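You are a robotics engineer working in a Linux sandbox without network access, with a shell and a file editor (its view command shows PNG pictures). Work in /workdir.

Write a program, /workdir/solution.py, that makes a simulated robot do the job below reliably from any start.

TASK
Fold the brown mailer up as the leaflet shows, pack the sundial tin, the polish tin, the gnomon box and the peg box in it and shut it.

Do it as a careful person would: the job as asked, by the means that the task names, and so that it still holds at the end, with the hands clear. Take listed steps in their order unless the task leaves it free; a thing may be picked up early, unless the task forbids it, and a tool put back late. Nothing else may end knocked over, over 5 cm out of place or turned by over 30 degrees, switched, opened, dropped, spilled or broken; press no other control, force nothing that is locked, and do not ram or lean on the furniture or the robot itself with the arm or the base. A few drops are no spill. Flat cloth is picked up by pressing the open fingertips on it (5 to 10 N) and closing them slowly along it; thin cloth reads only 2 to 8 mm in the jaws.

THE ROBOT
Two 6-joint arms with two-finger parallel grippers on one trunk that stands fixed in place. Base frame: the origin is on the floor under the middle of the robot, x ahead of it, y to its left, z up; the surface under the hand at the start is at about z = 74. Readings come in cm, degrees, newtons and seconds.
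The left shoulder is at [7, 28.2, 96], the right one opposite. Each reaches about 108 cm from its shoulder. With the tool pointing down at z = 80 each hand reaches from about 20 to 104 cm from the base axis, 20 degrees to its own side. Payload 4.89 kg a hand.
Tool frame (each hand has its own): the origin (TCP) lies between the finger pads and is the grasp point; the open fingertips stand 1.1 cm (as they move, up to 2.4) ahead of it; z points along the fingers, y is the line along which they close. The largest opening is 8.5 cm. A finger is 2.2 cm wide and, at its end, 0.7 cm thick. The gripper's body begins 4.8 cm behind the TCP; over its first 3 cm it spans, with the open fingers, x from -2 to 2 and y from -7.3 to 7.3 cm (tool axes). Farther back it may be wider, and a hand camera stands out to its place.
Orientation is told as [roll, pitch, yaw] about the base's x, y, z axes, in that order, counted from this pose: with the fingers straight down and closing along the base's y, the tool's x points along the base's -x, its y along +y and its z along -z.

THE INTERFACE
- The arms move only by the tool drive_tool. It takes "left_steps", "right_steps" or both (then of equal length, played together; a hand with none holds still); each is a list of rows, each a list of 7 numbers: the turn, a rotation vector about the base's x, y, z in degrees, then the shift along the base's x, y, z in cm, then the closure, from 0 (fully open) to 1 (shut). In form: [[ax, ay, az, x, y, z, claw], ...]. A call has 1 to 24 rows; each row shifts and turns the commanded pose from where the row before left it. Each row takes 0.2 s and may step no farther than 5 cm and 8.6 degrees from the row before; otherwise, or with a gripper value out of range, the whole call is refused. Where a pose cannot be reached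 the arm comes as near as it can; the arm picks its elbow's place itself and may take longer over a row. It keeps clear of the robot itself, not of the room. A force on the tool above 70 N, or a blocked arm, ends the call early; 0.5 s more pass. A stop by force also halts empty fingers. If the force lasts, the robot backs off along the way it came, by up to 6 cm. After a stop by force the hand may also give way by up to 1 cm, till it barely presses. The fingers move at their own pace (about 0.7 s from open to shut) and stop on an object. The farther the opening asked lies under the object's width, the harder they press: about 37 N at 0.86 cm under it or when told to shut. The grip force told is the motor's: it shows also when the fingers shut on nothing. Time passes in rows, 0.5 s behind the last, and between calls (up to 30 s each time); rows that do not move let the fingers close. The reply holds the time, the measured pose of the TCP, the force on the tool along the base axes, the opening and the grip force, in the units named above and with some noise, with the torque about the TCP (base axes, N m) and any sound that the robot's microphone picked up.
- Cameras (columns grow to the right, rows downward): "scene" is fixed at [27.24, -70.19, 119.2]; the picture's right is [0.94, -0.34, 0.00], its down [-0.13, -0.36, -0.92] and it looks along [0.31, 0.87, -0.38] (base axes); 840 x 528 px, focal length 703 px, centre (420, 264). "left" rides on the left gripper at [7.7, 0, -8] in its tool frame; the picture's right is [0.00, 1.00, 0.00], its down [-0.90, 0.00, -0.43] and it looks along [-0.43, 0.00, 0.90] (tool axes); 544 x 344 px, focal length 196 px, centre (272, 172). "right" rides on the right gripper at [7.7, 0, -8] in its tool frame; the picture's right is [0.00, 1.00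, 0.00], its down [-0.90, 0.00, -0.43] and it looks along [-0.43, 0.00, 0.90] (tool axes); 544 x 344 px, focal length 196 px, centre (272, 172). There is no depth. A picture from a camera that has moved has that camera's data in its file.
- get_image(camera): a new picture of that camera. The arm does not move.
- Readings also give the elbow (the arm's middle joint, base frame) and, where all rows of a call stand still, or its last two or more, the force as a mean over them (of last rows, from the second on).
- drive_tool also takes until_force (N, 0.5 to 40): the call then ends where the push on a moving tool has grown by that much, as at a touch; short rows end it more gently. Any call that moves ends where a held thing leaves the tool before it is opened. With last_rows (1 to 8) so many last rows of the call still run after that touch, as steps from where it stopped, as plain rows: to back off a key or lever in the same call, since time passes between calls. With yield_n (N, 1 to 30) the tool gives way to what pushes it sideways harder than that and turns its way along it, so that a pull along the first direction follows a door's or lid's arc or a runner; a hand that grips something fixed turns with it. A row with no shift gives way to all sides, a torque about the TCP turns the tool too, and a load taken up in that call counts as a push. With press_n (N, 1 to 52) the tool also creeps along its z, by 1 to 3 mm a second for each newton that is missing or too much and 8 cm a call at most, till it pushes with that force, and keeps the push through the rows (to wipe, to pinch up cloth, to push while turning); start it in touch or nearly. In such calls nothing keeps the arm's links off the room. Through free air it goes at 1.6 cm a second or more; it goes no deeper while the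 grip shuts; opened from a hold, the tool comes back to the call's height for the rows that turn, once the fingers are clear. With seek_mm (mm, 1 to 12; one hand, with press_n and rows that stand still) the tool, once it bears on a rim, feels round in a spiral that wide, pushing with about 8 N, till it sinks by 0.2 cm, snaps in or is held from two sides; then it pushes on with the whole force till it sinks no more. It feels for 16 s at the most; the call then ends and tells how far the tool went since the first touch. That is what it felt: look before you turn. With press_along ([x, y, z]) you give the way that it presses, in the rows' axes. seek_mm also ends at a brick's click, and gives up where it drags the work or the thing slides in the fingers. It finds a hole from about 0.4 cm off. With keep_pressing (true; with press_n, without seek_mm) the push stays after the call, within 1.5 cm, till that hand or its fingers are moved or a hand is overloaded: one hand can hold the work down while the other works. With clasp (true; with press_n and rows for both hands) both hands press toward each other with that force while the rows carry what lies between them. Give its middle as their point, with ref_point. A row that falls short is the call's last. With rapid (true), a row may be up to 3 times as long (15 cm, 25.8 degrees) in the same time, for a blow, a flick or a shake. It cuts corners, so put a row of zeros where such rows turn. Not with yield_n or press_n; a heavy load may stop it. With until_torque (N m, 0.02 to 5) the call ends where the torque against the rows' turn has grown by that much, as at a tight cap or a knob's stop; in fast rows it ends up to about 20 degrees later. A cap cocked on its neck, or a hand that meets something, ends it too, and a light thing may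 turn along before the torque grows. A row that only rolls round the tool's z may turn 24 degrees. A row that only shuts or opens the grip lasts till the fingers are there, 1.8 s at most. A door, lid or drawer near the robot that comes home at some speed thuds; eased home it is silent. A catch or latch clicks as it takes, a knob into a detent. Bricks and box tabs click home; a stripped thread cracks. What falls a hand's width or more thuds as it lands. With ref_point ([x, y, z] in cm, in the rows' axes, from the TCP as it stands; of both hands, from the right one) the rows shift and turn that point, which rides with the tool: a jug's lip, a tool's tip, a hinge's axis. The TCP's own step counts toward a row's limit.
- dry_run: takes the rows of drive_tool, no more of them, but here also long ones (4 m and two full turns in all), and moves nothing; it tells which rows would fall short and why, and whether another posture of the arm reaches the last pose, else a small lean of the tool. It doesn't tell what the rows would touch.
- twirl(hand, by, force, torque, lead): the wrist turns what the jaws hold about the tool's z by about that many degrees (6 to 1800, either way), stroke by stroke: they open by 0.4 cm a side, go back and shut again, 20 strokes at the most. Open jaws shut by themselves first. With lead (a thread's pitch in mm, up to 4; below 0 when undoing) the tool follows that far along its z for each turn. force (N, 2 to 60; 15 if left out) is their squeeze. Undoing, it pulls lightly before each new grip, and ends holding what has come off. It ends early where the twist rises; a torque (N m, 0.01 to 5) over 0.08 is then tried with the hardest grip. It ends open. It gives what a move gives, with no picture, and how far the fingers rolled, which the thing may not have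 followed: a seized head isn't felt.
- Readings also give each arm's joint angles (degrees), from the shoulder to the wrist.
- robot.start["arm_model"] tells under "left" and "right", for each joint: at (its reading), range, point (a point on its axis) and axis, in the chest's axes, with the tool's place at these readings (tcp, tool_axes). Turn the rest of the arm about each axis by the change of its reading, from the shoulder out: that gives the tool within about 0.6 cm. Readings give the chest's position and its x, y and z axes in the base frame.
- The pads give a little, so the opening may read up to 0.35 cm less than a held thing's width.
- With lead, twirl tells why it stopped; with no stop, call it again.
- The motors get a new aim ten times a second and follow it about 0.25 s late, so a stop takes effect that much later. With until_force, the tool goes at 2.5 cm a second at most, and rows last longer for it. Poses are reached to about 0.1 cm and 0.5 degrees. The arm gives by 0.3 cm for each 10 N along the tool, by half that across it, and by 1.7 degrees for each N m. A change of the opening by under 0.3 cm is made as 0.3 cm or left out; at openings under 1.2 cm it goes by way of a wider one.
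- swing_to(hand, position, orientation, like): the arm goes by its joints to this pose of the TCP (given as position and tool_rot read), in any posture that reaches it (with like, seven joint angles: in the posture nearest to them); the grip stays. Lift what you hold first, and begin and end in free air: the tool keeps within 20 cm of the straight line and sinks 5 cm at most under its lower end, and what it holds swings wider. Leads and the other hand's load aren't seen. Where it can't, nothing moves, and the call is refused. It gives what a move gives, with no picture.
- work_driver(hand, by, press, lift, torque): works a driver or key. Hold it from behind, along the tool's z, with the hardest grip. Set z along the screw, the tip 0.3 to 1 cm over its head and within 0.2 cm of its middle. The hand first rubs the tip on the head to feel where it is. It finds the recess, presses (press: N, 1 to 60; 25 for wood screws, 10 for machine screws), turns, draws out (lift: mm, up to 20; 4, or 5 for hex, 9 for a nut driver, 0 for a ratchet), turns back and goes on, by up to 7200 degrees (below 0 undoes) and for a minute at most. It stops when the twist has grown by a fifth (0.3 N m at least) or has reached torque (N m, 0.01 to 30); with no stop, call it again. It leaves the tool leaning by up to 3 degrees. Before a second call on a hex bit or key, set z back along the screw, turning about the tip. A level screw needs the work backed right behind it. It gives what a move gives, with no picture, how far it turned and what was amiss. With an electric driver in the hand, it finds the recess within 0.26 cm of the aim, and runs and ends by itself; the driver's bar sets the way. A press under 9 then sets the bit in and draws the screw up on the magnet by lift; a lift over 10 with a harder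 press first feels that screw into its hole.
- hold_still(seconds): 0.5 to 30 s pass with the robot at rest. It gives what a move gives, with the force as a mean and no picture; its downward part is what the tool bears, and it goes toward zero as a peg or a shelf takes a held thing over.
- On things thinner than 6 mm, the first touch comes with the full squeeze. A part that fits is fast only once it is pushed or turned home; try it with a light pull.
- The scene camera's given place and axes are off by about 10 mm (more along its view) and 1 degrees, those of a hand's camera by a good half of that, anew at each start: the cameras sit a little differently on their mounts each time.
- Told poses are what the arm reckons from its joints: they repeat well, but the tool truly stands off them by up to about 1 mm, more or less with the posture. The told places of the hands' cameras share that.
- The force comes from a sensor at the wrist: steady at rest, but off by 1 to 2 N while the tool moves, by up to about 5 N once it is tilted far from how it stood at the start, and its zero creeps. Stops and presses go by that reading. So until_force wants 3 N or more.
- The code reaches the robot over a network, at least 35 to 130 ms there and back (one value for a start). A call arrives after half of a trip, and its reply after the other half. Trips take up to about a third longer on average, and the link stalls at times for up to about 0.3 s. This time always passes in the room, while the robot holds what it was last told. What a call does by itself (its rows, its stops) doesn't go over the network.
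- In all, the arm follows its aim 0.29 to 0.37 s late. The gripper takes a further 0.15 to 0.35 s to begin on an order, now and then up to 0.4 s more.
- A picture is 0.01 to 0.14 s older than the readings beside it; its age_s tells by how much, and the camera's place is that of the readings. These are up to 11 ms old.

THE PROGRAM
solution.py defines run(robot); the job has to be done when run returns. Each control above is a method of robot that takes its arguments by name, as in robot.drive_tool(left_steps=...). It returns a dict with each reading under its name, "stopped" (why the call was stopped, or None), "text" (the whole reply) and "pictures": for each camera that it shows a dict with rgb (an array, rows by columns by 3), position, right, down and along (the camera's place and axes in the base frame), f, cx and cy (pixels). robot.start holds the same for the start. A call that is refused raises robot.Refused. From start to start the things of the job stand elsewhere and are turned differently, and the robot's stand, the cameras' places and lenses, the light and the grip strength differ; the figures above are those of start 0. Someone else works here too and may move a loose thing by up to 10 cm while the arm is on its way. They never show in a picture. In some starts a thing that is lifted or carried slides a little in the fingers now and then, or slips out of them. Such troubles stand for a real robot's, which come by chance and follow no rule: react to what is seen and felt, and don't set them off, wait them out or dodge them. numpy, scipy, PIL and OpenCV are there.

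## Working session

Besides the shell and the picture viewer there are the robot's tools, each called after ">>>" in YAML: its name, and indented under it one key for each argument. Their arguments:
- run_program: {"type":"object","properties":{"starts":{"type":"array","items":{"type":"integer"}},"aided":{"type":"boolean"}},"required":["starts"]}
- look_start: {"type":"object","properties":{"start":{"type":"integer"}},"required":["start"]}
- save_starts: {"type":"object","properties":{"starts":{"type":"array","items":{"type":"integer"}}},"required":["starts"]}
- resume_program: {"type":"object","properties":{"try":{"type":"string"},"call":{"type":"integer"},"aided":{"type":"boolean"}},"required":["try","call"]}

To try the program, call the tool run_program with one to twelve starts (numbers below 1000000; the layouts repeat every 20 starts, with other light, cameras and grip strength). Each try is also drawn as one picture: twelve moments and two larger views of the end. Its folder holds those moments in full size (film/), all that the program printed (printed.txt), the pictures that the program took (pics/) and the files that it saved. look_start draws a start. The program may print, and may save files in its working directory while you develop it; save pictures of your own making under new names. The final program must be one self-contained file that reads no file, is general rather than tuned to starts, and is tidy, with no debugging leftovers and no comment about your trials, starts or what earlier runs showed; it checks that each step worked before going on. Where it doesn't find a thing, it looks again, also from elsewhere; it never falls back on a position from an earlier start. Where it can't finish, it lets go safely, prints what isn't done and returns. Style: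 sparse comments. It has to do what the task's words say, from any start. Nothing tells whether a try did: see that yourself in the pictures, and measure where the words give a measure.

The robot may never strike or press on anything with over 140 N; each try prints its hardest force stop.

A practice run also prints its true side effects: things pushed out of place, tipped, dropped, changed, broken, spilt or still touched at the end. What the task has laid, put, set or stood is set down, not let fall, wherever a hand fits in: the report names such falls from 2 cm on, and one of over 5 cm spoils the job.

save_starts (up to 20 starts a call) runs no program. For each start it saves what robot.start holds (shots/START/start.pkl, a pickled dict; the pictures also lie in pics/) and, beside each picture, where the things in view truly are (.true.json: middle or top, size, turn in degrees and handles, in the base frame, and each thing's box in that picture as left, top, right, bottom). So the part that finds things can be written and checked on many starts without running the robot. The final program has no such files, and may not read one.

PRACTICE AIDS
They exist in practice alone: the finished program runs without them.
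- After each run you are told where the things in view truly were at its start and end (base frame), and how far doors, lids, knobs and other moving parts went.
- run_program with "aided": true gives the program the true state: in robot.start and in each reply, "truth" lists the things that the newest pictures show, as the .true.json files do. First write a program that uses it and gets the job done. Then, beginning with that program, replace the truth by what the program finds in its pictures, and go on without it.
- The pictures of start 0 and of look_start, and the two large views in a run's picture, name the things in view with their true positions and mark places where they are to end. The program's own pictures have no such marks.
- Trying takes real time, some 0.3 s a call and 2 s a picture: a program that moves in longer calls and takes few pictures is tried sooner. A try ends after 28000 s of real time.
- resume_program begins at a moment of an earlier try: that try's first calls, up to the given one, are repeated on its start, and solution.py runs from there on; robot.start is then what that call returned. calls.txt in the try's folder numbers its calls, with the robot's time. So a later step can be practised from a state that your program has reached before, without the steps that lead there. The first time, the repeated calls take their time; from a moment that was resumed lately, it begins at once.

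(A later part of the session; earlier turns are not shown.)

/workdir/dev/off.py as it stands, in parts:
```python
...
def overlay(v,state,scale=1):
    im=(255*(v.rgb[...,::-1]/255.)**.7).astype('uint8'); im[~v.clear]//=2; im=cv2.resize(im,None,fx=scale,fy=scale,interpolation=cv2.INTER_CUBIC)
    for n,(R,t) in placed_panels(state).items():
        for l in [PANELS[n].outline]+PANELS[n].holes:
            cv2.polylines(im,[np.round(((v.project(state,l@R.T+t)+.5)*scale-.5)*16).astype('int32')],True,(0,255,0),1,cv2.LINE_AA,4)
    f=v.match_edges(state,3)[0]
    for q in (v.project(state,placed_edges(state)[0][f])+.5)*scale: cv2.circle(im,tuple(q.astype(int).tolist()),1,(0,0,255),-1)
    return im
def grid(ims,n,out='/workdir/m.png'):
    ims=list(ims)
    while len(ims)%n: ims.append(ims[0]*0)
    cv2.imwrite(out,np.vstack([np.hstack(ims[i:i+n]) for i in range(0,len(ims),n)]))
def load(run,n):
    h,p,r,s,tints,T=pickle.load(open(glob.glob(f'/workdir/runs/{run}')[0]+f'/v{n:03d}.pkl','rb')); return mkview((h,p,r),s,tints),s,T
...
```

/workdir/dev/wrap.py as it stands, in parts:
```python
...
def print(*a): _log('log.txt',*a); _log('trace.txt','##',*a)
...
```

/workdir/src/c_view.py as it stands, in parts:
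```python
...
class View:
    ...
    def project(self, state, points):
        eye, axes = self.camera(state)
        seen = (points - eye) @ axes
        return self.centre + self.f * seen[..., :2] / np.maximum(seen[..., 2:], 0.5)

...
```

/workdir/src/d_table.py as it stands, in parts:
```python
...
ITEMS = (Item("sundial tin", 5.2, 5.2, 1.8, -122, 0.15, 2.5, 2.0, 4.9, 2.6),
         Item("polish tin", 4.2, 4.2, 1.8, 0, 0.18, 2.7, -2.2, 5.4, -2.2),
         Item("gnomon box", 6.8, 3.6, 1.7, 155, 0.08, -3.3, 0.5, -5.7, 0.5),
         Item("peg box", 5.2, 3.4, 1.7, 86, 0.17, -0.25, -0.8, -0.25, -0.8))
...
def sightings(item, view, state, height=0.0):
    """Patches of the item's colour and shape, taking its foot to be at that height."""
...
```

>>> run_program:
  starts: [8]
  aided: true

```text
start 8: the program ran to its end; ended at 9 s after 189 calls; force stops 0; side effects: none; picture: runs/048_start8/film.png
truly, at the start (base frame, cm): brown mailer middle [46.4, 2.8, 74.1], turned -77.0 degrees; sundial tin middle [37.6, -20.5, 74.9], turned -37.0 degrees; brown mailer inside top [46.8, 2.9, 74.3], turned -77.0 degrees; polish tin middle [53.1, -27.4, 74.9], turned -44.0 degrees; gnomon box middle [49.5, 26.4, 74.8], turned -35.0 degrees; peg box middle [41.4, 31.2, 74.8], turned -85.0 degrees; brown mailer left back ear middle [52.1, 16.1, 74.1], turned to 0.0 degrees (shut 90.0, open 0.0); brown mailer left inner wall middle [42.1, 21.0, 74.1], turned to 0.0 degrees (shut 90.0, open 0.0); brown mailer left lid wing middle [61.1, 17.0, 74.1], turned to 0.0 degrees (shut 90.0, open 0.0); brown mailer left wall top middle [42.8, 17.9, 74.1], turned to 0.0 degrees (shut 90.0, open 0.0); brown mailer left outer wall middle [43.5, 14.8, 74.1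], turned to -0.0 degrees (shut 90.0, open 0.0); brown mailer right inner wall middle [50.7, -15.3, 74.1], turned to 0.0 degrees (shut 90.0, open 0.0); brown mailer right wall top middle [50.0, -12.2, 74.1], turned to 0.0 degrees (shut 90.0, open 0.0); brown mailer right back ear middle [57.5, -6.4, 74.1], turned to 0.0 degrees (shut 90.0, open 0.0); brown mailer right outer wall middle [49.2, -9.1, 74.1], turned to -0.0 degrees (shut 90.0, open 0.0); brown mailer back wall middle [55.0, 4.9, 74.1], turned to -0.0 degrees (shut 90.0, open 0.0)
truly, at the end (base frame, cm): brown mailer middle [46.4, 2.8, 74.1], turned -77.0 degrees; sundial tin middle [37.6, -20.5, 74.9], turned -37.0 degrees; brown mailer inside top [46.8, 2.9, 74.3], turned -77.0 degrees; polish tin middle [53.1, -27.4, 74.9], turned -44.0 degrees; gnomon box middle [49.5, 26.4, 74.8], turned -35.0 degrees; peg box middle [41.4, 31.2, 74.8], turned -85.0 degrees; brown mailer left back ear middle [52.1, 16.1, 74.1], turned to 0.0 degrees (shut 90.0, open 0.0); brown mailer left inner wall middle [42.1, 21.0, 74.1], turned to 0.0 degrees (shut 90.0, open 0.0); brown mailer left lid wing middle [61.1, 17.0, 74.1], turned to 0.0 degrees (shut 90.0, open 0.0); brown mailer left wall top middle [42.8, 17.9, 74.1], turned to 0.0 degrees (shut 90.0, open 0.0); brown mailer left outer wall middle [43.5, 14.8, 74.1], turned to -0.0 degrees (shut 90.0, open 0.0); brown mailer right inner wall middle [50.7, -15.3, 74.1], turned to 0.0 degrees (shut 90.0, open 0.0); brown mailer right wall top middle [50.0, -12.2, 74.1], turned to 0.0 degrees (shut 90.0, open 0.0); brown mailer right back ear middle [57.5, -6.4, 74.1], turned to 0.0 degrees (shut 90.0, open 0.0); brown mailer right outer wall middle [49.2, -9.1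, 74.1], turned to -0.0 degrees (shut 90.0, open 0.0); brown mailer back wall middle [55.0, 4.9, 74.1], turned to -0.0 degrees (shut 90.0, open 0.0)
truly, parts that move: brown mailer left back ear turns from 90 (shut) to 0 (open) degrees: 0 at the start, 0 to 0 on the way, 0 at the end; brown mailer left inner wall turns from 90 (shut) to 0 (open) degrees: 0 at the start, 0 to 0 on the way, 0 at the end; brown mailer left lid wing turns from 90 (shut) to 0 (open) degrees: 0 at the start, 0 to 0 on the way, 0 at the end; brown mailer left wall top turns from 90 (shut) to 0 (open) degrees: 0 at the start, 0 to 0 on the way, 0 at the end; brown mailer left outer wall turns from 90 (shut) to 0 (open) degrees: -0 at the start, -0 to -0 on the way, -0 at the end; brown mailer right inner wall turns from 90 (shut) to 0 (open) degrees: 0 at the start, 0 to 0 on the way, 0 at the end; brown mailer right wall top turns from 90 (shut) to 0 (open) degrees: 0 at the start, 0 to 0 on the way, 0 at the end; brown mailer right back ear turns from 90 (shut) to 0 (open) degrees: 0 at the start, 0 to 0 on the way, 0 at the end
```

```bash
cd /workdir && ./G | cut -c1-900
```

```text
== 048_start8
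right hand would fall short: row 12, 13, 14, 15 (row 12: the arm would meet the robots body; short by 2.1 cm and 0.0 degrees; another posture of the arm reaches the last pose)
right 180 0 0.75 [28, 32, 32, 28, 22, 0, 0, 0, 50]
right 180 0 9 [22, 26, 26, 22, 0, 0, 0, 0, 50]
right 180 0 24 [0, 26, 0, 0, 0, 0, 0, 0, 50]
right 180 9 0.75 [34, 36, 36, 34, 26, 0, 0, 0, 50]
right 180 9 9 [28, 32, 32, 28, 0, 0, 0, 0, 50]
right 180 9 24 [22, 30, 22, 0, 0, 0, 0, 0, 50]
right hand would fall short: row 7, 8, 9, 10, 11, 12, 13, 14, 15 (row 7: the arm would meet the robots body; short by 0.5 cm and 0.0 degrees; no clear posture reaches the last pose from here; it does with the tool turned by [-14.0, 0.0, -5.0] degrees about the base axes)
right 180 18 0.75 [38, 40, 40, 38, 30, 0, 0, 0, 26]
right 180 18 9 [34, 38, 38, 34, 26, 0, 0, 0, 50]
right 180 18 24 [24, 34, 26, 0, 0, 0, 0, 0, 50]
right 120 18 0.75 [36, 36, 34, 28, 22, 22, 22, 22, 50]
right 120 18 9 [34, 34, 30, 0, 0, 0, 0, 0, 50]
right 120 18 24 [28, 26, 0, 0, 0, 0, 0, 50, 50]
right 240 18 0.75 [28, 34, 36, 36, 32, 22, 22, 22, 22]
right 240 18 9 [0, 28, 32, 32, 28, 0, 0, 0, 50]
right 240 18 24 [0, 28, 30, 24, 0, 0, 0, 0, 50]
right 90 18 0.75 [32, 32, 28, 22, 22, 22, 22, 50, 50]
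right 90 18 9 [30, 28, 22, 0, 0, 0, 0, 50, 50]
right 90 18 24 [24, 0, 0, 0, 0, 0, 0, 50, 50]
right 270 18 0.75 [22, 30, 32, 32, 28, 22, 22, 22, 50]
right 270 18 9 [0, 24, 26, 26, 24, 0, 0, 0, 50]
right 270 18 24 [0, 24, 26, 24, 0, 0, 0, 0, 50]
```

```bash
cd /workdir && for s in 1 3 7 10 14; do ./G 047_start$s trace | sed -n '/STEP 13/,$p' | grep "shut_lid\|hold\|look" | cut -c1-200; echo; done
```

```text
1173 c513 hold |l[-9.86 -1.39 5.88] F[0 -5 27] g4.19 G5 
1184 c517 shut_lid |r[1.02 -5.67 12.86] F[-3 0 2] g8.5 lid=50 
1186 c518 shut_lid |r[0.98 -3.37 11.72] F[-3 0 3] g7.16 lid=52 
1193 c519 shut_lid |r[0.98 -2.65 10.4] F[-1 -3 4] g4.97 G2 tuck=88 lid=54 
1196 c520 shut_lid |r[0.98 -2.05 10.21] F[1 -4 4] g3.83 G3 tuck=114 
1200 c521 shut_lid |r[1.02 -3.03 7.55] F[1 -3 4] g3.89 G4 lid=71 
1202 c522 shut_lid |r[1.1 -5.16 8.64] F[0 3 3] g8.12 G2 tuck=102 
1207 c523 shut_lid |r[1.04 -7.1 6.27] F[0 1 3] g8.08 tuck=91 lid=88 
1223 ## look c529 [0.85, 0.91] (58.6,0.5,-86.0) err(-0.13,-0.01,-0.0) lid84/88 tuck91/91 ls90/93 li90/86

1110 c499 hold |l[-9.92 -1.3 5.72] F[1 0 21] g4.33 G4 
1121 c503 shut_lid |r[0.98 -5.53 12.92] F[-1 0 3] g8.5 lid=48 
1123 c504 shut_lid |r[0.99 -3.3 11.76] F[-2 0 2] g7.2 lid=50 
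1129 c505 shut_lid |r[0.99 -2.61 10.39] F[1 -3 3] g5.0 G2 lid=53 tuck=92 
1133 c506 shut_lid |r[1.02 -1.97 10.22] F[-1 -5 4] g3.76 G2 tuck=117 
1137 c507 shut_lid |r[1.05 -2.93 7.59] F[-2 -2 4] g3.89 G4 lid=71 
1139 c508 shut_lid |r[1.09 -5.05 8.62] F[-2 1 2] g8.08 tuck=102 
1143 c509 shut_lid |r[1.09 -6.96 6.28] F[0 0 2] g8.04 lid=88 tuck=91 
1159 ## look c515 [0.83, 0.89] (53.7,0.7,-85.9) err(-0.15,-0.05,0.1) lid84/88 tuck90/91 rw85/89

1177 c518 hold |l[-9.88 -1.45 5.82] F[-1 -2 22] g4.2 G4 
1188 c522 shut_lid |r[1. -5.6 12.9] F[0 -1 5] g8.5 lid=50 
1191 c523 shut_lid |r[0.96 -3.46 11.66] F[-1 -2 5] g7.17 lid=53 
1196 c524 shut_lid |r[1.01 -2.67 10.39] F[0 -5 4] g5.12 G3 tuck=88 lid=55 
1199 c525 shut_lid |r[1.02 -2.13 10.19] F[1 -4 5] g4.03 G2 tuck=108 stopped in row 12 (right hand): the held thing left the tool; the comm
1201 c526 shut_lid |l[-9.85 -1.4 5.82] F[-1 -2 25] g4.28 G5 |r[1.02 -2.04 10.12] F[1 -5 6] g3.84 G4 tuck=113 
1206 c527 shut_lid |r[1.01 -2.96 7.41] F[0 0 4] g4.2 G5 tuck=111 lid=71 
1208 c528 shut_lid |r[1. -5.09 8.48] F[0 -1 1] g8.09 tuck=102 
1213 c529 shut_lid |r[1.06 -6.98 6.19] F[0 -1 5] g8.12 tuck=90 lid=90 
1229 ## look c535 [0.85, 0.88] (59.5,0.2,-84.7) err(-0.02,-0.04,0.3) lid87/90 tuck89/89 rw85/89 ri90/87

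1181 c519 hold |l[-9.89 -1.41 5.85] F[0 -1 27] g4.16 G4 
1192 c523 shut_lid |r[0.96 -5.57 12.87] F[1 1 2] g8.5 lid=50 rw=88 
1194 c524 shut_lid |r[1. -3.32 11.7] F[0 0 3] g7.2 lid=52 
1200 c525 shut_lid |r[0.97 -2.56 10.41] F[0 -4 4] g5.07 G2 tuck=90 lid=55 
1203 c526 shut_lid |r[0.99 -2.04 10.17] F[-1 -5 4] g3.8 G3 tuck=115 
1205 c527 shut_lid |r[0.99 -2.18 9.98] F[0 -2 3] g3.84 G3 tuck=113 lid=57 stopped in row 3 (right hand): the held thing left the tool; the comma
1209 c528 shut_lid |l[-9.85 -1.37 5.83] F[0 -1 29] g4.2 G6 |r[0.98 -2.94 7.46] F[1 -2 4] g3.91 G5 lid=73 
1211 c529 shut_lid |r[0.96 -5.07 8.53] F[1 1 3] g8.04 tuck=102 front=90 
1215 c530 shut_lid |r[0.95 -6.98 6.15] F[0 0 4] g8.04 tuck=89 lid=90 
1232 ## look c536 [0.85, 0.91] (49.0,0.3,-87.4) err(-0.10,-0.11,-0.4) lid85/90 tuck91/89 rw85/89

1160 c487 hold |l[-9.87 -1.44 5.75] F[-1 -1 24] g4.12 G4 
1172 c491 shut_lid |r[1.04 -5.63 12.84] F[0 1 2] g8.48 lid=50 
1174 c492 shut_lid |r[1.04 -3.45 11.68] F[-1 0 1] g7.12 lid=52 
1180 c493 shut_lid |r[1.07 -2.71 10.41] F[2 -4 3] g5.04 G2 tuck=89 
1183 c494 shut_lid |r[1.05 -2.04 10.14] F[0 -5 4] g3.67 G3 lid=54 tuck=117 
1188 c495 shut_lid |r[1.07 -3.01 7.52] F[0 -2 4] g4.07 G3 lid=70 tuck=112 
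1190 c496 shut_lid |r[1.01 -5.15 8.6] F[-1 3 2] g8.08 G2 tuck=102 
1194 c497 shut_lid |r[1.04 -7.11 6.23] F[1 0 2] g8.08 lid=88 tuck=91 lw=89 
1211 ## look c503 [0.81, 0.9] (58.6,0.6,-88.3) err(-0.06,0.07,-0.3) lid85/89 tuck91/91
```

```bash
cd /workdir && for s in 1 3 7 10 11 14 15; do echo == $s; ./G 047_start$s trace | sed -n '/STEP 7/,/STEP 9/p' | grep -c close_wall;  ./G 047_start$s | grep "tray\|look" | tail -n +3 | grep "tray\|[a-z][0-9]*/" | sed 's/look c[0-9]* //; s/err([^)]*)//; s/([^)]*)//' | cut -c1-140 | grep -v "^[0-9]* \[[^]]*\] *$" | grep "tray\| back\| front"; done
```

```text
== 1
13
219 [0.95, 0.93]   back68/69 tuck4/5
316 [0.76, 0.97]   front72/72 back59/59
377 [0.96, 0.96]   front68/68 back62/63 rfe82/79 rbe86/83
704 [0.8]   front90 back89 lo45/45 ls8/4 li2/8 rfe90/90 rbe90 ro90/90 rs90/89 ri90/90
821 tray sun[2.6 1.9]e0.1
846 tray sun[4.8 2.5]e0.1
892 tray sun[4.8 2.5]e0.1 pol[2.9 -2.2]e0.1
917 tray sun[4.8 2.5]e0.1 pol[4.7 -2.2]e0.1
941 tray sun[4.8 2.6]e0.1 pol[5.3 -2.2]e0.2
990 tray sun[4.8 2.6]e0.1 pol[5.2 -2.2]e0.1 gno[-3.2 0.4]e0.1y-1
1011 tray sun[4.8 2.5]e0.1 pol[5.2 -2.2]e0.1 gno[-5.7 0.5]e0.1y-5
1060 tray sun[4.8 2.6]e0.1 pol[5.2 -2.1]e0.1 gno[-5.7 0.5]e0.1y-4 peg[-0.2 -1.]e0.1y1
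== 3
8
242 [0.97, 0.97]   back68/69 tuck3/5
333 [0.75, 0.95]   front71/71 back60/60
395 [0.95, 0.93]   front66/66 rfe82/79 rbe85/83
524 [0.91, 0.92]   back63/63 rfe82/79 ro47/48 rs9/8 ri3/4
678 [0.85]   front90 back89 lfe81/87 lo43/47 ls10/6 rfe90/90 rbe90 ro90/90 rs90/88 ri90/91
792 tray sun[2.5 2.]e0.0
817 tray sun[4.8 2.6]e0.1
862 tray sun[4.8 2.6]e0.0 pol[2.8 -2.1]e0.0
887 tray sun[4.8 2.6]e0.1 pol[5.4 -2.3]e0.0
934 tray sun[4.8 2.7]e0.1 pol[5.4 -2.2]e0.0 gno[-3.2 0.5]e0.1y-1
954 tray sun[4.9 2.6]e0.1 pol[5.5 -2.3]e0.1 gno[-5.5 0.6]e0.0y-5
998 tray sun[4.9 2.6]e0.1 pol[5.5 -2.3]e0.1 gno[-5.6 0.6]e0.1y-5 peg[-0.3 -0.9]e0.0y-0
== 7
9
286 [0.96, 0.9]   back69/69
383 [0.72, 0.95]   front71/71 back59/59 tuck3/5
445 [0.92, 0.96]   front67/67 back62/62 rfe84/80 rbe86/84
738 [0.83]   front90 back89 lfe83/87 ls7/3 li4/9 rfe90/90 rbe90 ro90/90 rs90/89 ri90/90
853 tray sun[2.6 1.9]e0.2
878 tray sun[4.8 2.7]e0.2
924 tray sun[4.8 2.6]e0.2 pol[2.8 -2.3]e0.1
950 tray sun[4.8 2.6]e0.1 pol[5.3 -2.2]e0.2
997 tray sun[4.8 2.6]e0.1 pol[5.4 -2.2]e0.1 gno[-3.3 0.5]e0.0y1
1018 tray sun[4.8 2.6]e0.2 pol[5.4 -2.2]e0.1 gno[-5.4 0.7]e0.0y-5
1066 tray sun[4.8 2.5]e0.1 pol[5.4 -2.2]e0.1 gno[-5.5 0.8]e0.1y-5 peg[-0.3 -0.8]e0.1y1
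== 10
13
260 [0.94, 0.9]   back69/69 tuck3/5
352 [0.73, 0.92]   front73/74 back58/58
413 [0.94, 0.94]   front70/70 back62/62 rfe81/79 rbe87/84
738 [0.85]   front90 back89 lfe81/87 rfe90/90 rbe90 ro90/90 rs90/89 ri90/90
853 tray sun[2.6 2.1]e0.1
878 tray sun[4.9 2.6]e0.1
926 tray sun[4.8 2.6]e0.1 pol[2.8 -2.1]e0.1
952 tray sun[4.9 2.6]e0.1 pol[5.4 -2.3]e0.1
1000 tray sun[4.9 2.7]e0.2 pol[5.5 -2.1]e0.2 gno[-3.2 0.4]e0.1y-1
1021 tray sun[4.9 2.8]e0.1 pol[5.5 -2.]e0.2 gno[-5.5 0.7]e0.2y-4
1068 tray sun[4.9 2.7]e0.1 pol[5.4 -2.]e0.2 gno[-5.6 0.7]e0.2y-4 peg[-0.2 -0.9]e0.2y-1
== 11
9
216 [0.98, 0.94]   back68/69 tuck-0/5
309 [0.82, 0.93]   front71/72 back59/59 tuck-0/5
373 [0.95, 0.95]   front68/68 back62/63 tuck-0/5 rfe83/80 rbe87/83
657 [0.82]   front90 back89 tuck-0/5 lfe82/87 ls7/2 li3/9 rfe90/90 rbe90 ro90/90 rs90/90 ri90/90
770 tray sun[2.6 1.9]e0.2
794 tray sun[4.8 2.6]e0.2
839 tray sun[4.8 2.6]e0.2 pol[2.8 -2.3]e0.2
864 tray sun[4.8 2.6]e0.2 pol[5.3 -2.3]e0.1
910 tray sun[4.7 2.6]e0.0 pol[5.2 -2.3]e0.0 gno[-3.3 0.5]e0.0y-0
931 tray sun[4.7 2.6]e0.1 pol[5.2 -2.3]e0.0 gno[-5.6 0.6]e0.0y-4
977 tray sun[4.7 2.6]e0.1 pol[5.3 -2.3]e0.1 gno[-5.6 0.6]e0.0y-4 peg[-0.1 -0.8]e0.1y-1
== 14
16
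194 [0.99, 0.94]   back69 tuck4/5
288 [0.76, 0.97]   front73/73 back60/60
351 [0.96, 0.96]   front69/69 rfe83/79 rbe86/83
417 [0.96, 0.93]   back63/64 lfe80/79 lbe85/83 rfe83/79 rbe87/83
686 [0.77]   front90 back89 lid-5/-2 lfe80/85 lo43 ls5/1 li2/9 rfe90/90 rbe90/90 ro90/90 rs90/88 ri90/91
822 tray sun[2.5 2.1]e0.0
848 tray sun[4.9 2.6]e0.1
897 tray sun[4.9 2.6]e0.0 pol[2.5 -2.3]e0.0
924 tray sun[4.9 2.6]e0.1 pol[5.4 -2.3]e0.0
972 tray sun[4.9 2.7]e0.1 pol[5.4 -2.1]e0.1 gno[-3.4 0.5]e0.2y-1
994 tray sun[4.9 2.7]e0.1 pol[5.4 -2.1]e0.1 gno[-5.7 0.6]e0.2y-5
1044 tray sun[4.9 2.7]e0.1 pol[5.4 -2.1]e0.1 gno[-5.6 0.6]e0.1y-5 peg[-0.3 -0.8]e0.1y1
== 15
17
215 [0.96, 0.93]   back68/69 tuck-0/5
308 [0.8, 0.95]   front73/73 back59/60 tuck-0/5
370 [0.91, 0.97]   front70/70 back62/63 tuck-0/5 rfe82/78 rbe85/83
706 [0.81]   front90 back89 lid-3/-2 tuck-0/5 lfe80/87 lo42/44 ls8/2 li5/9 rfe90/90 rbe90 ro90/90 rs90/88 ri90/91
840 tray sun[2.6 2.]e0.2
866 tray sun[4.9 2.7]e0.2
913 tray sun[4.9 2.6]e0.2 pol[2.9 -2.2]e0.2
939 tray sun[5. 2.7]e0.3 pol[5.5 -2.3]e0.2
990 tray sun[4.9 2.7]e0.2 pol[5.5 -2.2]e0.2 gno[-3.3 0.2]e0.2y-1
1011 tray sun[5. 2.7]e0.2 pol[5.5 -2.2]e0.2 gno[-5.3 0.4]e0.2y-4
1058 tray sun[5. 2.8]e0.2 pol[5.5 -2.1]e0.3 gno[-5.5 0.5]e0.1y-4 peg[-0.2 -0.8]e0.1y-2
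```

```bash
cd /workdir && cat > dev/rounds.py <<'E'
import sys,glob,re
for d in sorted(glob.glob(f'runs/{sys.argv[1]}')):
    t=open(d+'/trace.txt').read()
    o=[]
    for a,b in ((7,8),(8,9)):
        m=re.search(rf'STEP {a} .*?(STEP {b} |\Z)',t,re.S)
        if not m: continue
        s='';last=''
        for l in m[0].split('\n'):
            w=l.split()
            if len(w)>2 and w[1].startswith('c'):
                if w[2]!=last and w[2] in('close_wall','seat_tabs','roll_over','hold'): s+=w[2][0]
                last=w[2]
                s+='!'*l.count('click')
            if 'Folding' in l: s+=' | '
        o.append(s)
    print(d[5:],*o,sep='   ')
E
python3 dev/rounds.py '04[67]*'; ./G 047_start15 trace | sed -n '/STEP 7/,/STEP 9/p' | cut -c1-190
```

```text
046_start0   rcscscsh!!   hrcscs!!h
046_start1   rcscscsh!!   hrcs!!h
046_start3   rcscs!!h   hrcs!!h
046_start5   rcscs!!h   hrc!!sh
046_start6   rcscs!!h   hrcs!!h
046_start7   rcscscs!!h   hrcs!!h
047_start1   rcscs!!h   hrc!!sh
047_start10   rcscs!!h   hrc!!sh
047_start11   rcs!!h   hrc!!sh
047_start14   rcscs!!h   hrcscs!!h
047_start15   rcscs!!h   hrcscs!!h
047_start3   rcs!!h   hrcs!!h
047_start7   rcs!!h   hrc!!sh
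047_start8
577 ## STEP 7 c239 lock the right wall
581 c240 approach |l[-9.56 -0.03 13.38] F[-1 0 -1] g7.33 lbe=84 
584 c241 approach |l[-9.56 -0.04 7.19] F[-1 0 -1] g7.33 
586 c242 close_on_ears |l[-9.54 0.03 6.27] F[-1 -1 2] g7.35 
612 c243 close_on_ears |l[-8.98 -0.04 5.05] F[-1 -1 5] g2.85 front=89 lbe=92 back=87 lfe=90 
613 c244 close_on_ears |l[-8.95 0.02 4.93] F[0 -1 6] g2.35 lw=-2 lid=-2 
614 c245 close_on_ears |l[-8.99 0.05 4.78] F[0 -1 9] g2.35 front=91 back=90 lid=-5 
617 c246 approach |r[24.94 -1.11 15.41] F[0 -1 0] g5.53 
622 c247 approach |r[24.95 -1.08 4.39] F[0 -1 0] g5.53 
627 c248 roll_over |r[13.55 -1.06 10.36] F[0 0 0] g5.53 ro=83 rs=9 ri=7 
630 c249 roll_over |r[8.52 -1.12 7.06] F[2 1 2] g5.65 rfe=90 ro=90 rs=49 ri=16 rbe=90 
632 c250 roll_over |r[8.2 -1.12 5.58] F[-1 -2 6] g5.67 rs=70 ri=24 
634 c251 roll_over |r[7.96 -1.12 5.2] F[1 0 2] g4.6 rs=85 ri=20 
635 c252 roll_over |r[7.89 -1.09 4.46] F[-1 -1 4] g4.05 ro=88 rs=98 ri=22 
637 c253 roll_over |r[8.05 -1.05 3.79] F[0 0 3] g3.15 ri=37 
638 c254 roll_over |r[8.27 -1.06 3.36] F[-2 0 3] g2.48 ri=50 
641 c255 close_wall |r[7.92 -1.1 1.36] F[-1 0 2] g3.6 ri=54 
646 c256 close_wall |r[9.09 -1.12 1.29] F[-1 -1 2] g1.07 G6 ro=90 rs=70 ri=108 lbe=89 lo=47 lfe=88 
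649 c257 close_wall |r[9. -1.14 3.23] F[0 -1 -1] g3.45 
650 c258 close_wall |r[8.87 -1.13 3.13] F[0 -1 -1] g1.65 
652 c259 seat_tabs |r[9.09 -1.12 3.12] F[0 -1 -1] g0.93 G41 ri=111 
656 c260 seat_tabs |r[9.11 -1.11 3.1] F[1 -4 8] g0.93 G42 
657 c261 seat_tabs |r[8.89 -1.12 2.71] F[0 -1 -1] g3.52 ri=109 
661 c262 close_wall |r[7.97 -1.13 1.22] F[0 -1 1] g3.52 ro=88 ri=84 
665 c263 close_wall |r[9.06 -1.04 1.1] F[-1 -1 -1] g0.93 ro=90 ri=110 lbe=91 lfe=90 stopped in row 18 (right hand): the held thing left the tool; the comm
666 c264 close_wall |l[-8.98 0.11 4.72] F[-1 -1 8] g2.45 |r[9.05 -0.99 1.09] F[1 -2 0] g0.95 
669 c265 close_wall |r[8.94 -1.05 3.06] F[0 -1 0] g3.45 
671 c266 close_wall |r[8.81 -1.03 3.06] F[1 -1 -1] g1.65 
674 c267 lock_side |l[-9.57 0.02 5.74] F[-1 -1 -2] g3.85 ri=96 lbe=84 lfe=82 
675 c268 close_on_ears |l[-9.53 0.09 5.34] F[0 -1 4] g3.85 
683 c269 close_on_ears |l[-9.14 0.08 4.83] F[-2 -1 5] g2.25 lbe=89 lo=44 lfe=87 
684 c270 close_on_ears |l[-9.04 0.05 4.81] F[-2 -1 4] g2.25 lfe=89 
686 c271 seat_tabs |r[9.05 -1. 3.09] F[2 -1 -1] g0.93 G30 rs=72 ri=108 lbe=91 
689 c272 seat_tabs |r[9.03 -1.02 2.99] F[2 -3 9] g0.95 G31 rs=80 ri=100 heard: click, click
691 c273 seat_tabs |r[8.82 -1.03 2.61] F[0 -1 0] g3.52 
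692 c274 lock_side |r[8.79 -1.01 8.61] F[0 -1 0] g3.52 
696 c275 approach |r[9.17 -0.04 9.88] F[0 -1 0] g4.05 
698 c276 approach |r[9.17 -0.07 6.65] F[0 -1 0] g4.05 
700 c277 hold |r[9.05 -0.04 6.01] F[1 -6 24] g4.2 G6 rs=90 ri=91 
702 c278 back_off |l[-9.88 -0.01 8.1] F[0 -1 -2] g2.25 |r[9.17 -0.04 8.5] F[1 -1 -1] g4.05 rs=88 lbe=84 lfe=87 stopped in row 4 (right hand): the held thing left the tool; the comma
704 c279 back_off |l[-11.09 0. 22.74] F[0 -1 -2] g2.25 |r[9.1 -0.01 22.85] F[1 -1 0] g4.05 lid=-2 
706 c280 views_from |l[-15.96 -3.53 25.99] F[0 0 -1] g8.5 |r[15.66 -4.08 26.] F[0 -1 0] g8.5 
706 sight sundial tin 2 (([61.27, -24.6 , 74.08]), 0.4) (err, ([0.07, -0.5 , 0.08]), 90)
706 sight polish tin 2 None None
706 sight gnomon box 2 (([61.05, 44.23, 74.08]), 0.57) (err, ([0.05, -0.27, 0.13]), 4)
706 sight peg box 2 (([47.6 , 39.38, 74.08]), 0.51) (err, ([0.1 , -0.32, 0.13]), -3)
706 ## look c282 [0.81] (53.3,5.5,-89.0) err(0.03,0.01,0.0) front90 back89 lid-3/-2 tuck-0/5 lfe80/87 lo42/44 ls8/2 li5/9 rfe90/90 rbe90 ro90/90 rs90/88 ri90/91
706 ## STEP 8 c282 lock the left wall
709 c283 approach |r[9.04 0.06 10.02] F[0 -1 0] g4.0 back=88 
711 c284 approach |r[9.04 0.02 6.68] F[0 -1 0] g4.0 
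714 c285 hold |r[8.94 0.07 6.] F[-1 -3 22] g4.12 G5 
717 c287 approach |l[-24.89 -1. 15.33] F[-1 0 0] g5.53 rs=90 
722 c288 approach |l[-24.85 -0.99 4.3] F[0 0 0] g5.53 
727 c289 roll_over |l[-13.44 -1.01 10.36] F[-2 -1 0] g5.53 li=11 lo=84 
730 c290 roll_over |l[-8.44 -0.93 7.05] F[-3 0 2] g5.65 li=22 ls=45 lbe=90 lo=90 lfe=90 
732 c291 roll_over |l[-8.26 -0.91 5.42] F[-1 0 3] g5.65 ls=78 
733 c292 roll_over |l[-7.83 -0.99 5.17] F[-1 0 3] g4.65 li=20 ls=87 
735 c293 roll_over |l[-7.85 -0.92 4.41] F[0 0 2] g3.95 ls=99 
736 c294 roll_over |l[-8. -1.01 3.79] F[1 1 4] g3.15 li=35 
738 c295 roll_over |l[-8.24 -1.01 3.34] F[1 1 4] g2.6 li=48 
741 c296 close_wall |l[-7.83 -1.01 1.3] F[0 0 2] g3.6 li=52 
746 c297 close_wall |l[-8.91 -0.97 1.27] F[4 -1 2] g1.15 G4 li=108 ls=70 
748 c298 close_wall |l[-8.98 -1. 3.12] F[0 0 0] g3.45 
750 c299 close_wall |l[-8.81 -0.97 3.14] F[-1 0 0] g1.73 
752 c300 seat_tabs |l[-9.01 -0.95 3.15] F[3 0 1] g0.95 G42 
756 c301 seat_tabs |l[-9. -0.93 3.12] F[0 -3 14] g0.95 G42 ls=72 
757 c302 seat_tabs |l[-8.83 -0.99 2.63] F[-1 0 0] g3.52 li=102 ls=77 
760 c303 close_wall |l[-7.86 -0.97 1.13] F[0 0 0] g3.52 
765 c304 close_wall |l[-9.02 -0.96 1.02] F[1 -1 -2] g1.05 ls=79 
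768 c305 close_wall |l[-9.01 -1. 3.05] F[0 0 0] g3.45 li=100 
769 c306 close_wall |l[-8.79 -0.94 3.08] F[-1 0 0] g1.73 
771 c307 seat_tabs |l[-9. -0.95 3.] F[2 0 1] g0.95 G42 heard: click, click
775 c308 seat_tabs |l[-9. -0.93 2.98] F[0 -2 12] g0.95 G42 
776 c309 seat_tabs |l[-8.77 -0.95 2.61] F[-1 -1 0] g3.52 
778 c310 lock_side |l[-8.8 -1. 8.61] F[-1 0 0] g3.52 
781 c311 approach |l[-9.14 -0.06 9.85] F[-1 -1 0] g4.05 
783 c312 approach |l[-9.15 -0.02 6.6] F[0 0 0] g4.05 
786 c313 hold |l[-9.04 0.01 6.11] F[-1 -5 29] g4.2 G6 li=89 ls=91 
787 c314 back_off |l[-9.15 0.07 8.41] F[-1 -1 -1] g4.05 |r[9.05 -0.01 8.54] F[0 -1 -1] g4.0 stopped in row 4 (right hand): the held thing left the tool; the comma
789 c315 back_off |l[-9.14 -0.01 22.9] F[0 0 0] g4.05 |r[9.06 -0.05 22.85] F[0 0 0] g4.0 
793 c316 views_from |l[-15.98 -3.54 26.05] F[0 0 -1] g8.47 |r[15.66 -4.09 26.02] F[0 0 0] g8.5 
793 sight sundial tin 2 (([61.31, -24.63, 74.08]), 0.42) (err, ([0.11, -0.53, 0.08]), -86)
793 sight polish tin 2 None None
793 sight gnomon box 2 (([61.01, 44.26, 74.08]), 0.56) (err, ([0.01, -0.24, 0.13]), 4)
793 sight peg box 2 (([40.66, 27.41, 74.08]), 0.5) (err, ([-6.84, -12.29, 0.13]), 60)
793 ## look c318 [0.87, 0.82] (53.6,5.5,-89.2) err(0.02,-0.10,-0.2) tuck-0/5 lfe90/90 lbe90 lo90/90 ls90/90 li90/89
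793 ## STEP 9 c318 pack the tins and the boxes
```

```bash
cd /workdir && ./G 047_start15 trace | sed -n '/STEP 8/,/STEP 10/p' | grep "sight peg\|pick" | cut -c1-150; cat dev/off.py; cat ed.py
```

```text
793 sight peg box 2 (([40.66, 27.41, 74.08]), 0.5) (err, ([-6.84, -12.29, 0.13]), 60)
798 c320 pick |r[29.58 6.87 24.96] F[0 0 0] g8.5 
807 c325 pick |r[29.76 7.29 0.84] F[0 0 1] g5.12 G20 
809 c326 pick |r[29.75 7.28 3.44] F[0 0 -1] g5.12 G20 
834 sight peg box 2 (([47.51, 39.47, 74.08]), 0.55) (err, ([0.01, -0.23, 0.13]), 2)
840 sight peg box 1 (([47.51, 39.54, 74.38]), 0.23) (err, ([0.01, -0.16, 0.43]), 1)
860 sight peg box 2 (([47.55, 39.61, 74.08]), 0.59) (err, ([0.05, -0.09, 0.13]), 2)
866 sight peg box 1 (([47.54, 39.53, 74.38]), 0.24) (err, ([0.04, -0.17, 0.43]), 1)
870 c357 pick |r[29.53 -11.46 25.22] F[0 -1 -1] g8.5 
879 c362 pick |r[29.66 -11.48 0.7] F[0 0 0] g4.2 G20 
881 c363 pick |r[29.69 -11.45 3.28] F[0 -1 -1] g4.2 G20 
907 sight peg box 2 (([47.57, 39.54, 74.08]), 0.55) (err, ([0.07, -0.16, 0.13]), 2)
913 sight peg box 1 (([47.52, 39.56, 74.38]), 0.24) (err, ([0.02, -0.14, 0.43]), 1)
933 sight peg box 2 (([47.46, 39.63, 74.08]), 0.59) (err, ([-0.04, -0.07, 0.13]), -1)
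939 sight peg box 1 (([47.5 , 39.56, 74.38]), 0.23) (err, ([0. , -0.14, 0.43]), 1)
944 c394 pick |l[-39.15 8.27 25.16] F[0 0 -1] g8.47 
953 c399 pick |l[-38.92 8.16 0.84] F[0 -1 0] g3.55 G12 
955 c400 pick |l[-38.93 8.22 3.42] F[0 -1 -2] g3.55 G12 
983 sight peg box 2 (([47.5 , 39.5 , 74.08]), 0.54) (err, ([0. , -0.2 , 0.13]), 0)
990 sight peg box 1 (([47.67, 39.21, 74.38]), 0.22) (err, ([0.17, -0.49, 0.43]), 1)
1004 sight peg box 2 (([47.48, 39.58, 74.08]), 0.54) (err, ([-0.02, -0.12, 0.13]), 0)
1011 sight peg box 1 (([47.67, 39.18, 74.38]), 0.23) (err, ([0.17, -0.52, 0.43]), 1)
1015 c428 pick |l[-34.34 -5.82 25.29] F[0 -1 0] g8.5 
1017 sight peg box 1 (([47.54, 39.72, 74.08]), 0.14) (err, ([0.04, 0.02, 0.13]), -1)
1023 c433 pick |l[-34.31 -5.6 0.69] F[0 -1 0] g3.35 G14 
1025 c434 pick |l[-34.31 -5.61 3.35] F[0 -1 -1] g3.35 G13 
1052 sight peg box 2 (([52.79, 5.33, 74.08]), 0.32) (err, ([0.09, -0.57, -0.17]), -2)
1058 sight peg box 1 (([52.73, 5.76, 74.38]), 0.25) (err, ([0.03, -0.14, 0.13]), -2)
import glob,pickle,sys,time
for _f in sorted(glob.glob('/workdir/src/*.py')): exec(compile(open(_f).read(),_f,'exec'))
np.set_printoptions(precision=2,suppress=True,linewidth=200)
class FakeRobot:
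    def __init__(s,r): s.start=r
def mkview(rec,state,tints):
    h,p,r=rec[:3]; v=View(h,p,robot_balls(Arms(FakeRobot(r)),h),state,tints.get(h)); tints.setdefault(h,v.tint); v.rgb=p['rgb']; return v
def true_pose(T):
    m=T['brown mailer']; a=m['yaw']; c=np.array(m['centre'][:2]); num=den=0
    for n,off in(('front wall',-90),('lid',90),('tuck flap',90),('left inner wall',180),('right inner wall',0),('left wall top',180),('right wall top',0),('left outer wall',180),('right outer wall',0)):
        if 'brown mailer '+n in T:
            d=np.array(T['brown mailer '+n]['centre'][:2])-c; w=d@d; num+=w*wrap(np.degrees(np.arctan2(d[1],d[0]))-off-a); den+=w
    return vec(*c,a+num/(den+30))
def overlay(v,state,scale=1):
    im=(255*(v.rgb[...,::-1]/255.)**.7).astype('uint8'); im[~v.clear]//=2; im=cv2.resize(im,None,fx=scale,fy=scale,interpolation=cv2.INTER_CUBIC)
    for n,(R,t) in placed_panels(state).items():
        for l in [PANELS[n].outline]+PANELS[n].holes:
            cv2.polylines(im,[np.round(((v.project(state,l@R.T+t)+.5)*scale-.5)*16).astype('int32')],True,(0,255,0),1,cv2.LINE_AA,4)
    f=v.match_edges(state,3)[0]
    for q in (v.project(state,placed_edges(state)[0][f])+.5)*scale: cv2.circle(im,tuple(q.astype(int).tolist()),1,(0,0,255),-1)
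    return im
def grid(ims,n,out='/workdir/m.png'):
    ims=list(ims)
    while len(ims)%n: ims.append(ims[0]*0)
    cv2.imwrite(out,np.vstack([np.hstack(ims[i:i+n]) for i in range(0,len(ims),n)]))
def load(run,n):
    h,p,r,s,tints,T=pickle.load(open(glob.glob(f'/workdir/runs/{run}')[0]+f'/v{n:03d}.pkl','rb')); return mkview((h,p,r),s,tints),s,T
def nm(n): return n[13:].replace(' wall top',' strip').replace(' wall','').replace(' lid wing',' wing').replace(' flap','')
def truestate(s,T):
    m=T['brown mailer']; return {**s,**{nm(n):x['now'] for n,x in T.items() if 'now' in x},'x':m['centre'][0],'y':m['centre'][1]}
def sub(f,*pairs):
    p='/workdir/src/'+[x for x in __import__('os').listdir('/workdir/src') if x.startswith(f+'_')][0] if len(f)==1 else f
    s=open(p).read()
    for a,b in zip(pairs[::2],pairs[1::2]):
        if '...@' in a:
            x,y=a.split('...@'); assert s.count(x)==1,(x,s.count(x)); i=s.index(x); j=s.index(y,i+len(x)) if y else len(s); s=s[:i]+b+s[j:]
        else:
            assert s.count(a)==1,(a,s.count(a)); s=s.replace(a,b)
    open(p,'w').write(s)
```

```bash
cd /workdir && cat > dev/q.py <<'E'
exec(open('/workdir/dev/off.py').read())
ims=[]
for n in (317,318):
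    v,s,T=load('047_start15',n); im=overlay(v,s,1)
    for sp in sightings(ITEMS[3],v,s):
        print(n,sp); q=v.project(s,sp.p); cv2.circle(im,tuple(q.astype(int).tolist()),14,(255,0,255),1)
    ims.append(im)
grid(ims,2)
E
python3 dev/q.py; grep -h "^[0-9]* sight" runs/04[67]*/trace.txt | sed 's/array//g; s/[][(),]/ /g' | awk '{for(i=1;i<=NF;i++) if($i=="'"'err'"'" && ($(i+1)^2+$(i+2)^2>2.5)) print}' | tr -s ' ' | head -40
```

```text
318 Spot(p=array([47.51, 39.56, 74.08]), yaw=np.float64(27.423186651242794), miss=np.float64(0.5832041265124737), on_edge=False)
318 Spot(p=array([40.66, 27.41, 74.08]), yaw=np.float64(86.60429711523265), miss=np.float64(0.5005751431386658), on_edge=False)
1005 sight peg box 2 44.01 30.76 74. 0.45 'err' -29.09 -1.54 0.05 16 
90 sight polish tin 2 72.72 -30.07 74.03 0.58 'err' 1.22 -2.27 -1.17 14 
116 sight polish tin 2 72.83 -30.26 74.03 0.58 'err' 1.33 -2.46 -1.17 -15 
140 sight polish tin 2 72.74 -30.09 74.03 0.6 'err' 1.24 -2.29 -1.17 15 
163 sight polish tin 2 72.8 -30.19 74.03 0.58 'err' 1.3 -2.39 -1.17 -15 
182 sight polish tin 2 72.72 -30.14 74.03 0.59 'err' 1.22 -2.34 -1.17 0 
304 sight polish tin 2 72.58 -30.09 74.03 0.58 'err' 1.08 -2.29 -1.17 -2 
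376 sight polish tin 2 72.56 -30.17 74.03 0.58 'err' 1.06 -2.37 -1.17 -17 
438 sight polish tin 2 72.55 -30.19 74.03 0.56 'err' 1.05 -2.39 -1.17 -17 
501 sight polish tin 2 72.57 -30.13 74.03 0.58 'err' 1.07 -2.33 -1.17 0 
572 sight polish tin 2 72.43 -30.13 74.03 0.54 'err' 0.93 -2.33 -1.17 13 
572 sight peg box 2 43.46 25.42 74.03 0.5 'err' -25.74 -5.08 0.08 37 
645 sight polish tin 2 72.55 -30.16 74.03 0.57 'err' 1.05 -2.36 -1.17 0 
930 sight peg box 2 43.85 26.58 74.03 0.51 'err' -25.35 -3.92 0.08 64 
1182 sight polish tin 4 71.89 -29.35 74.03 0.41 'err' 0.39 -1.55 -1.17 -20 
793 sight peg box 2 40.66 27.41 74.08 0.5 'err' -6.84 -12.29 0.13 60 
```

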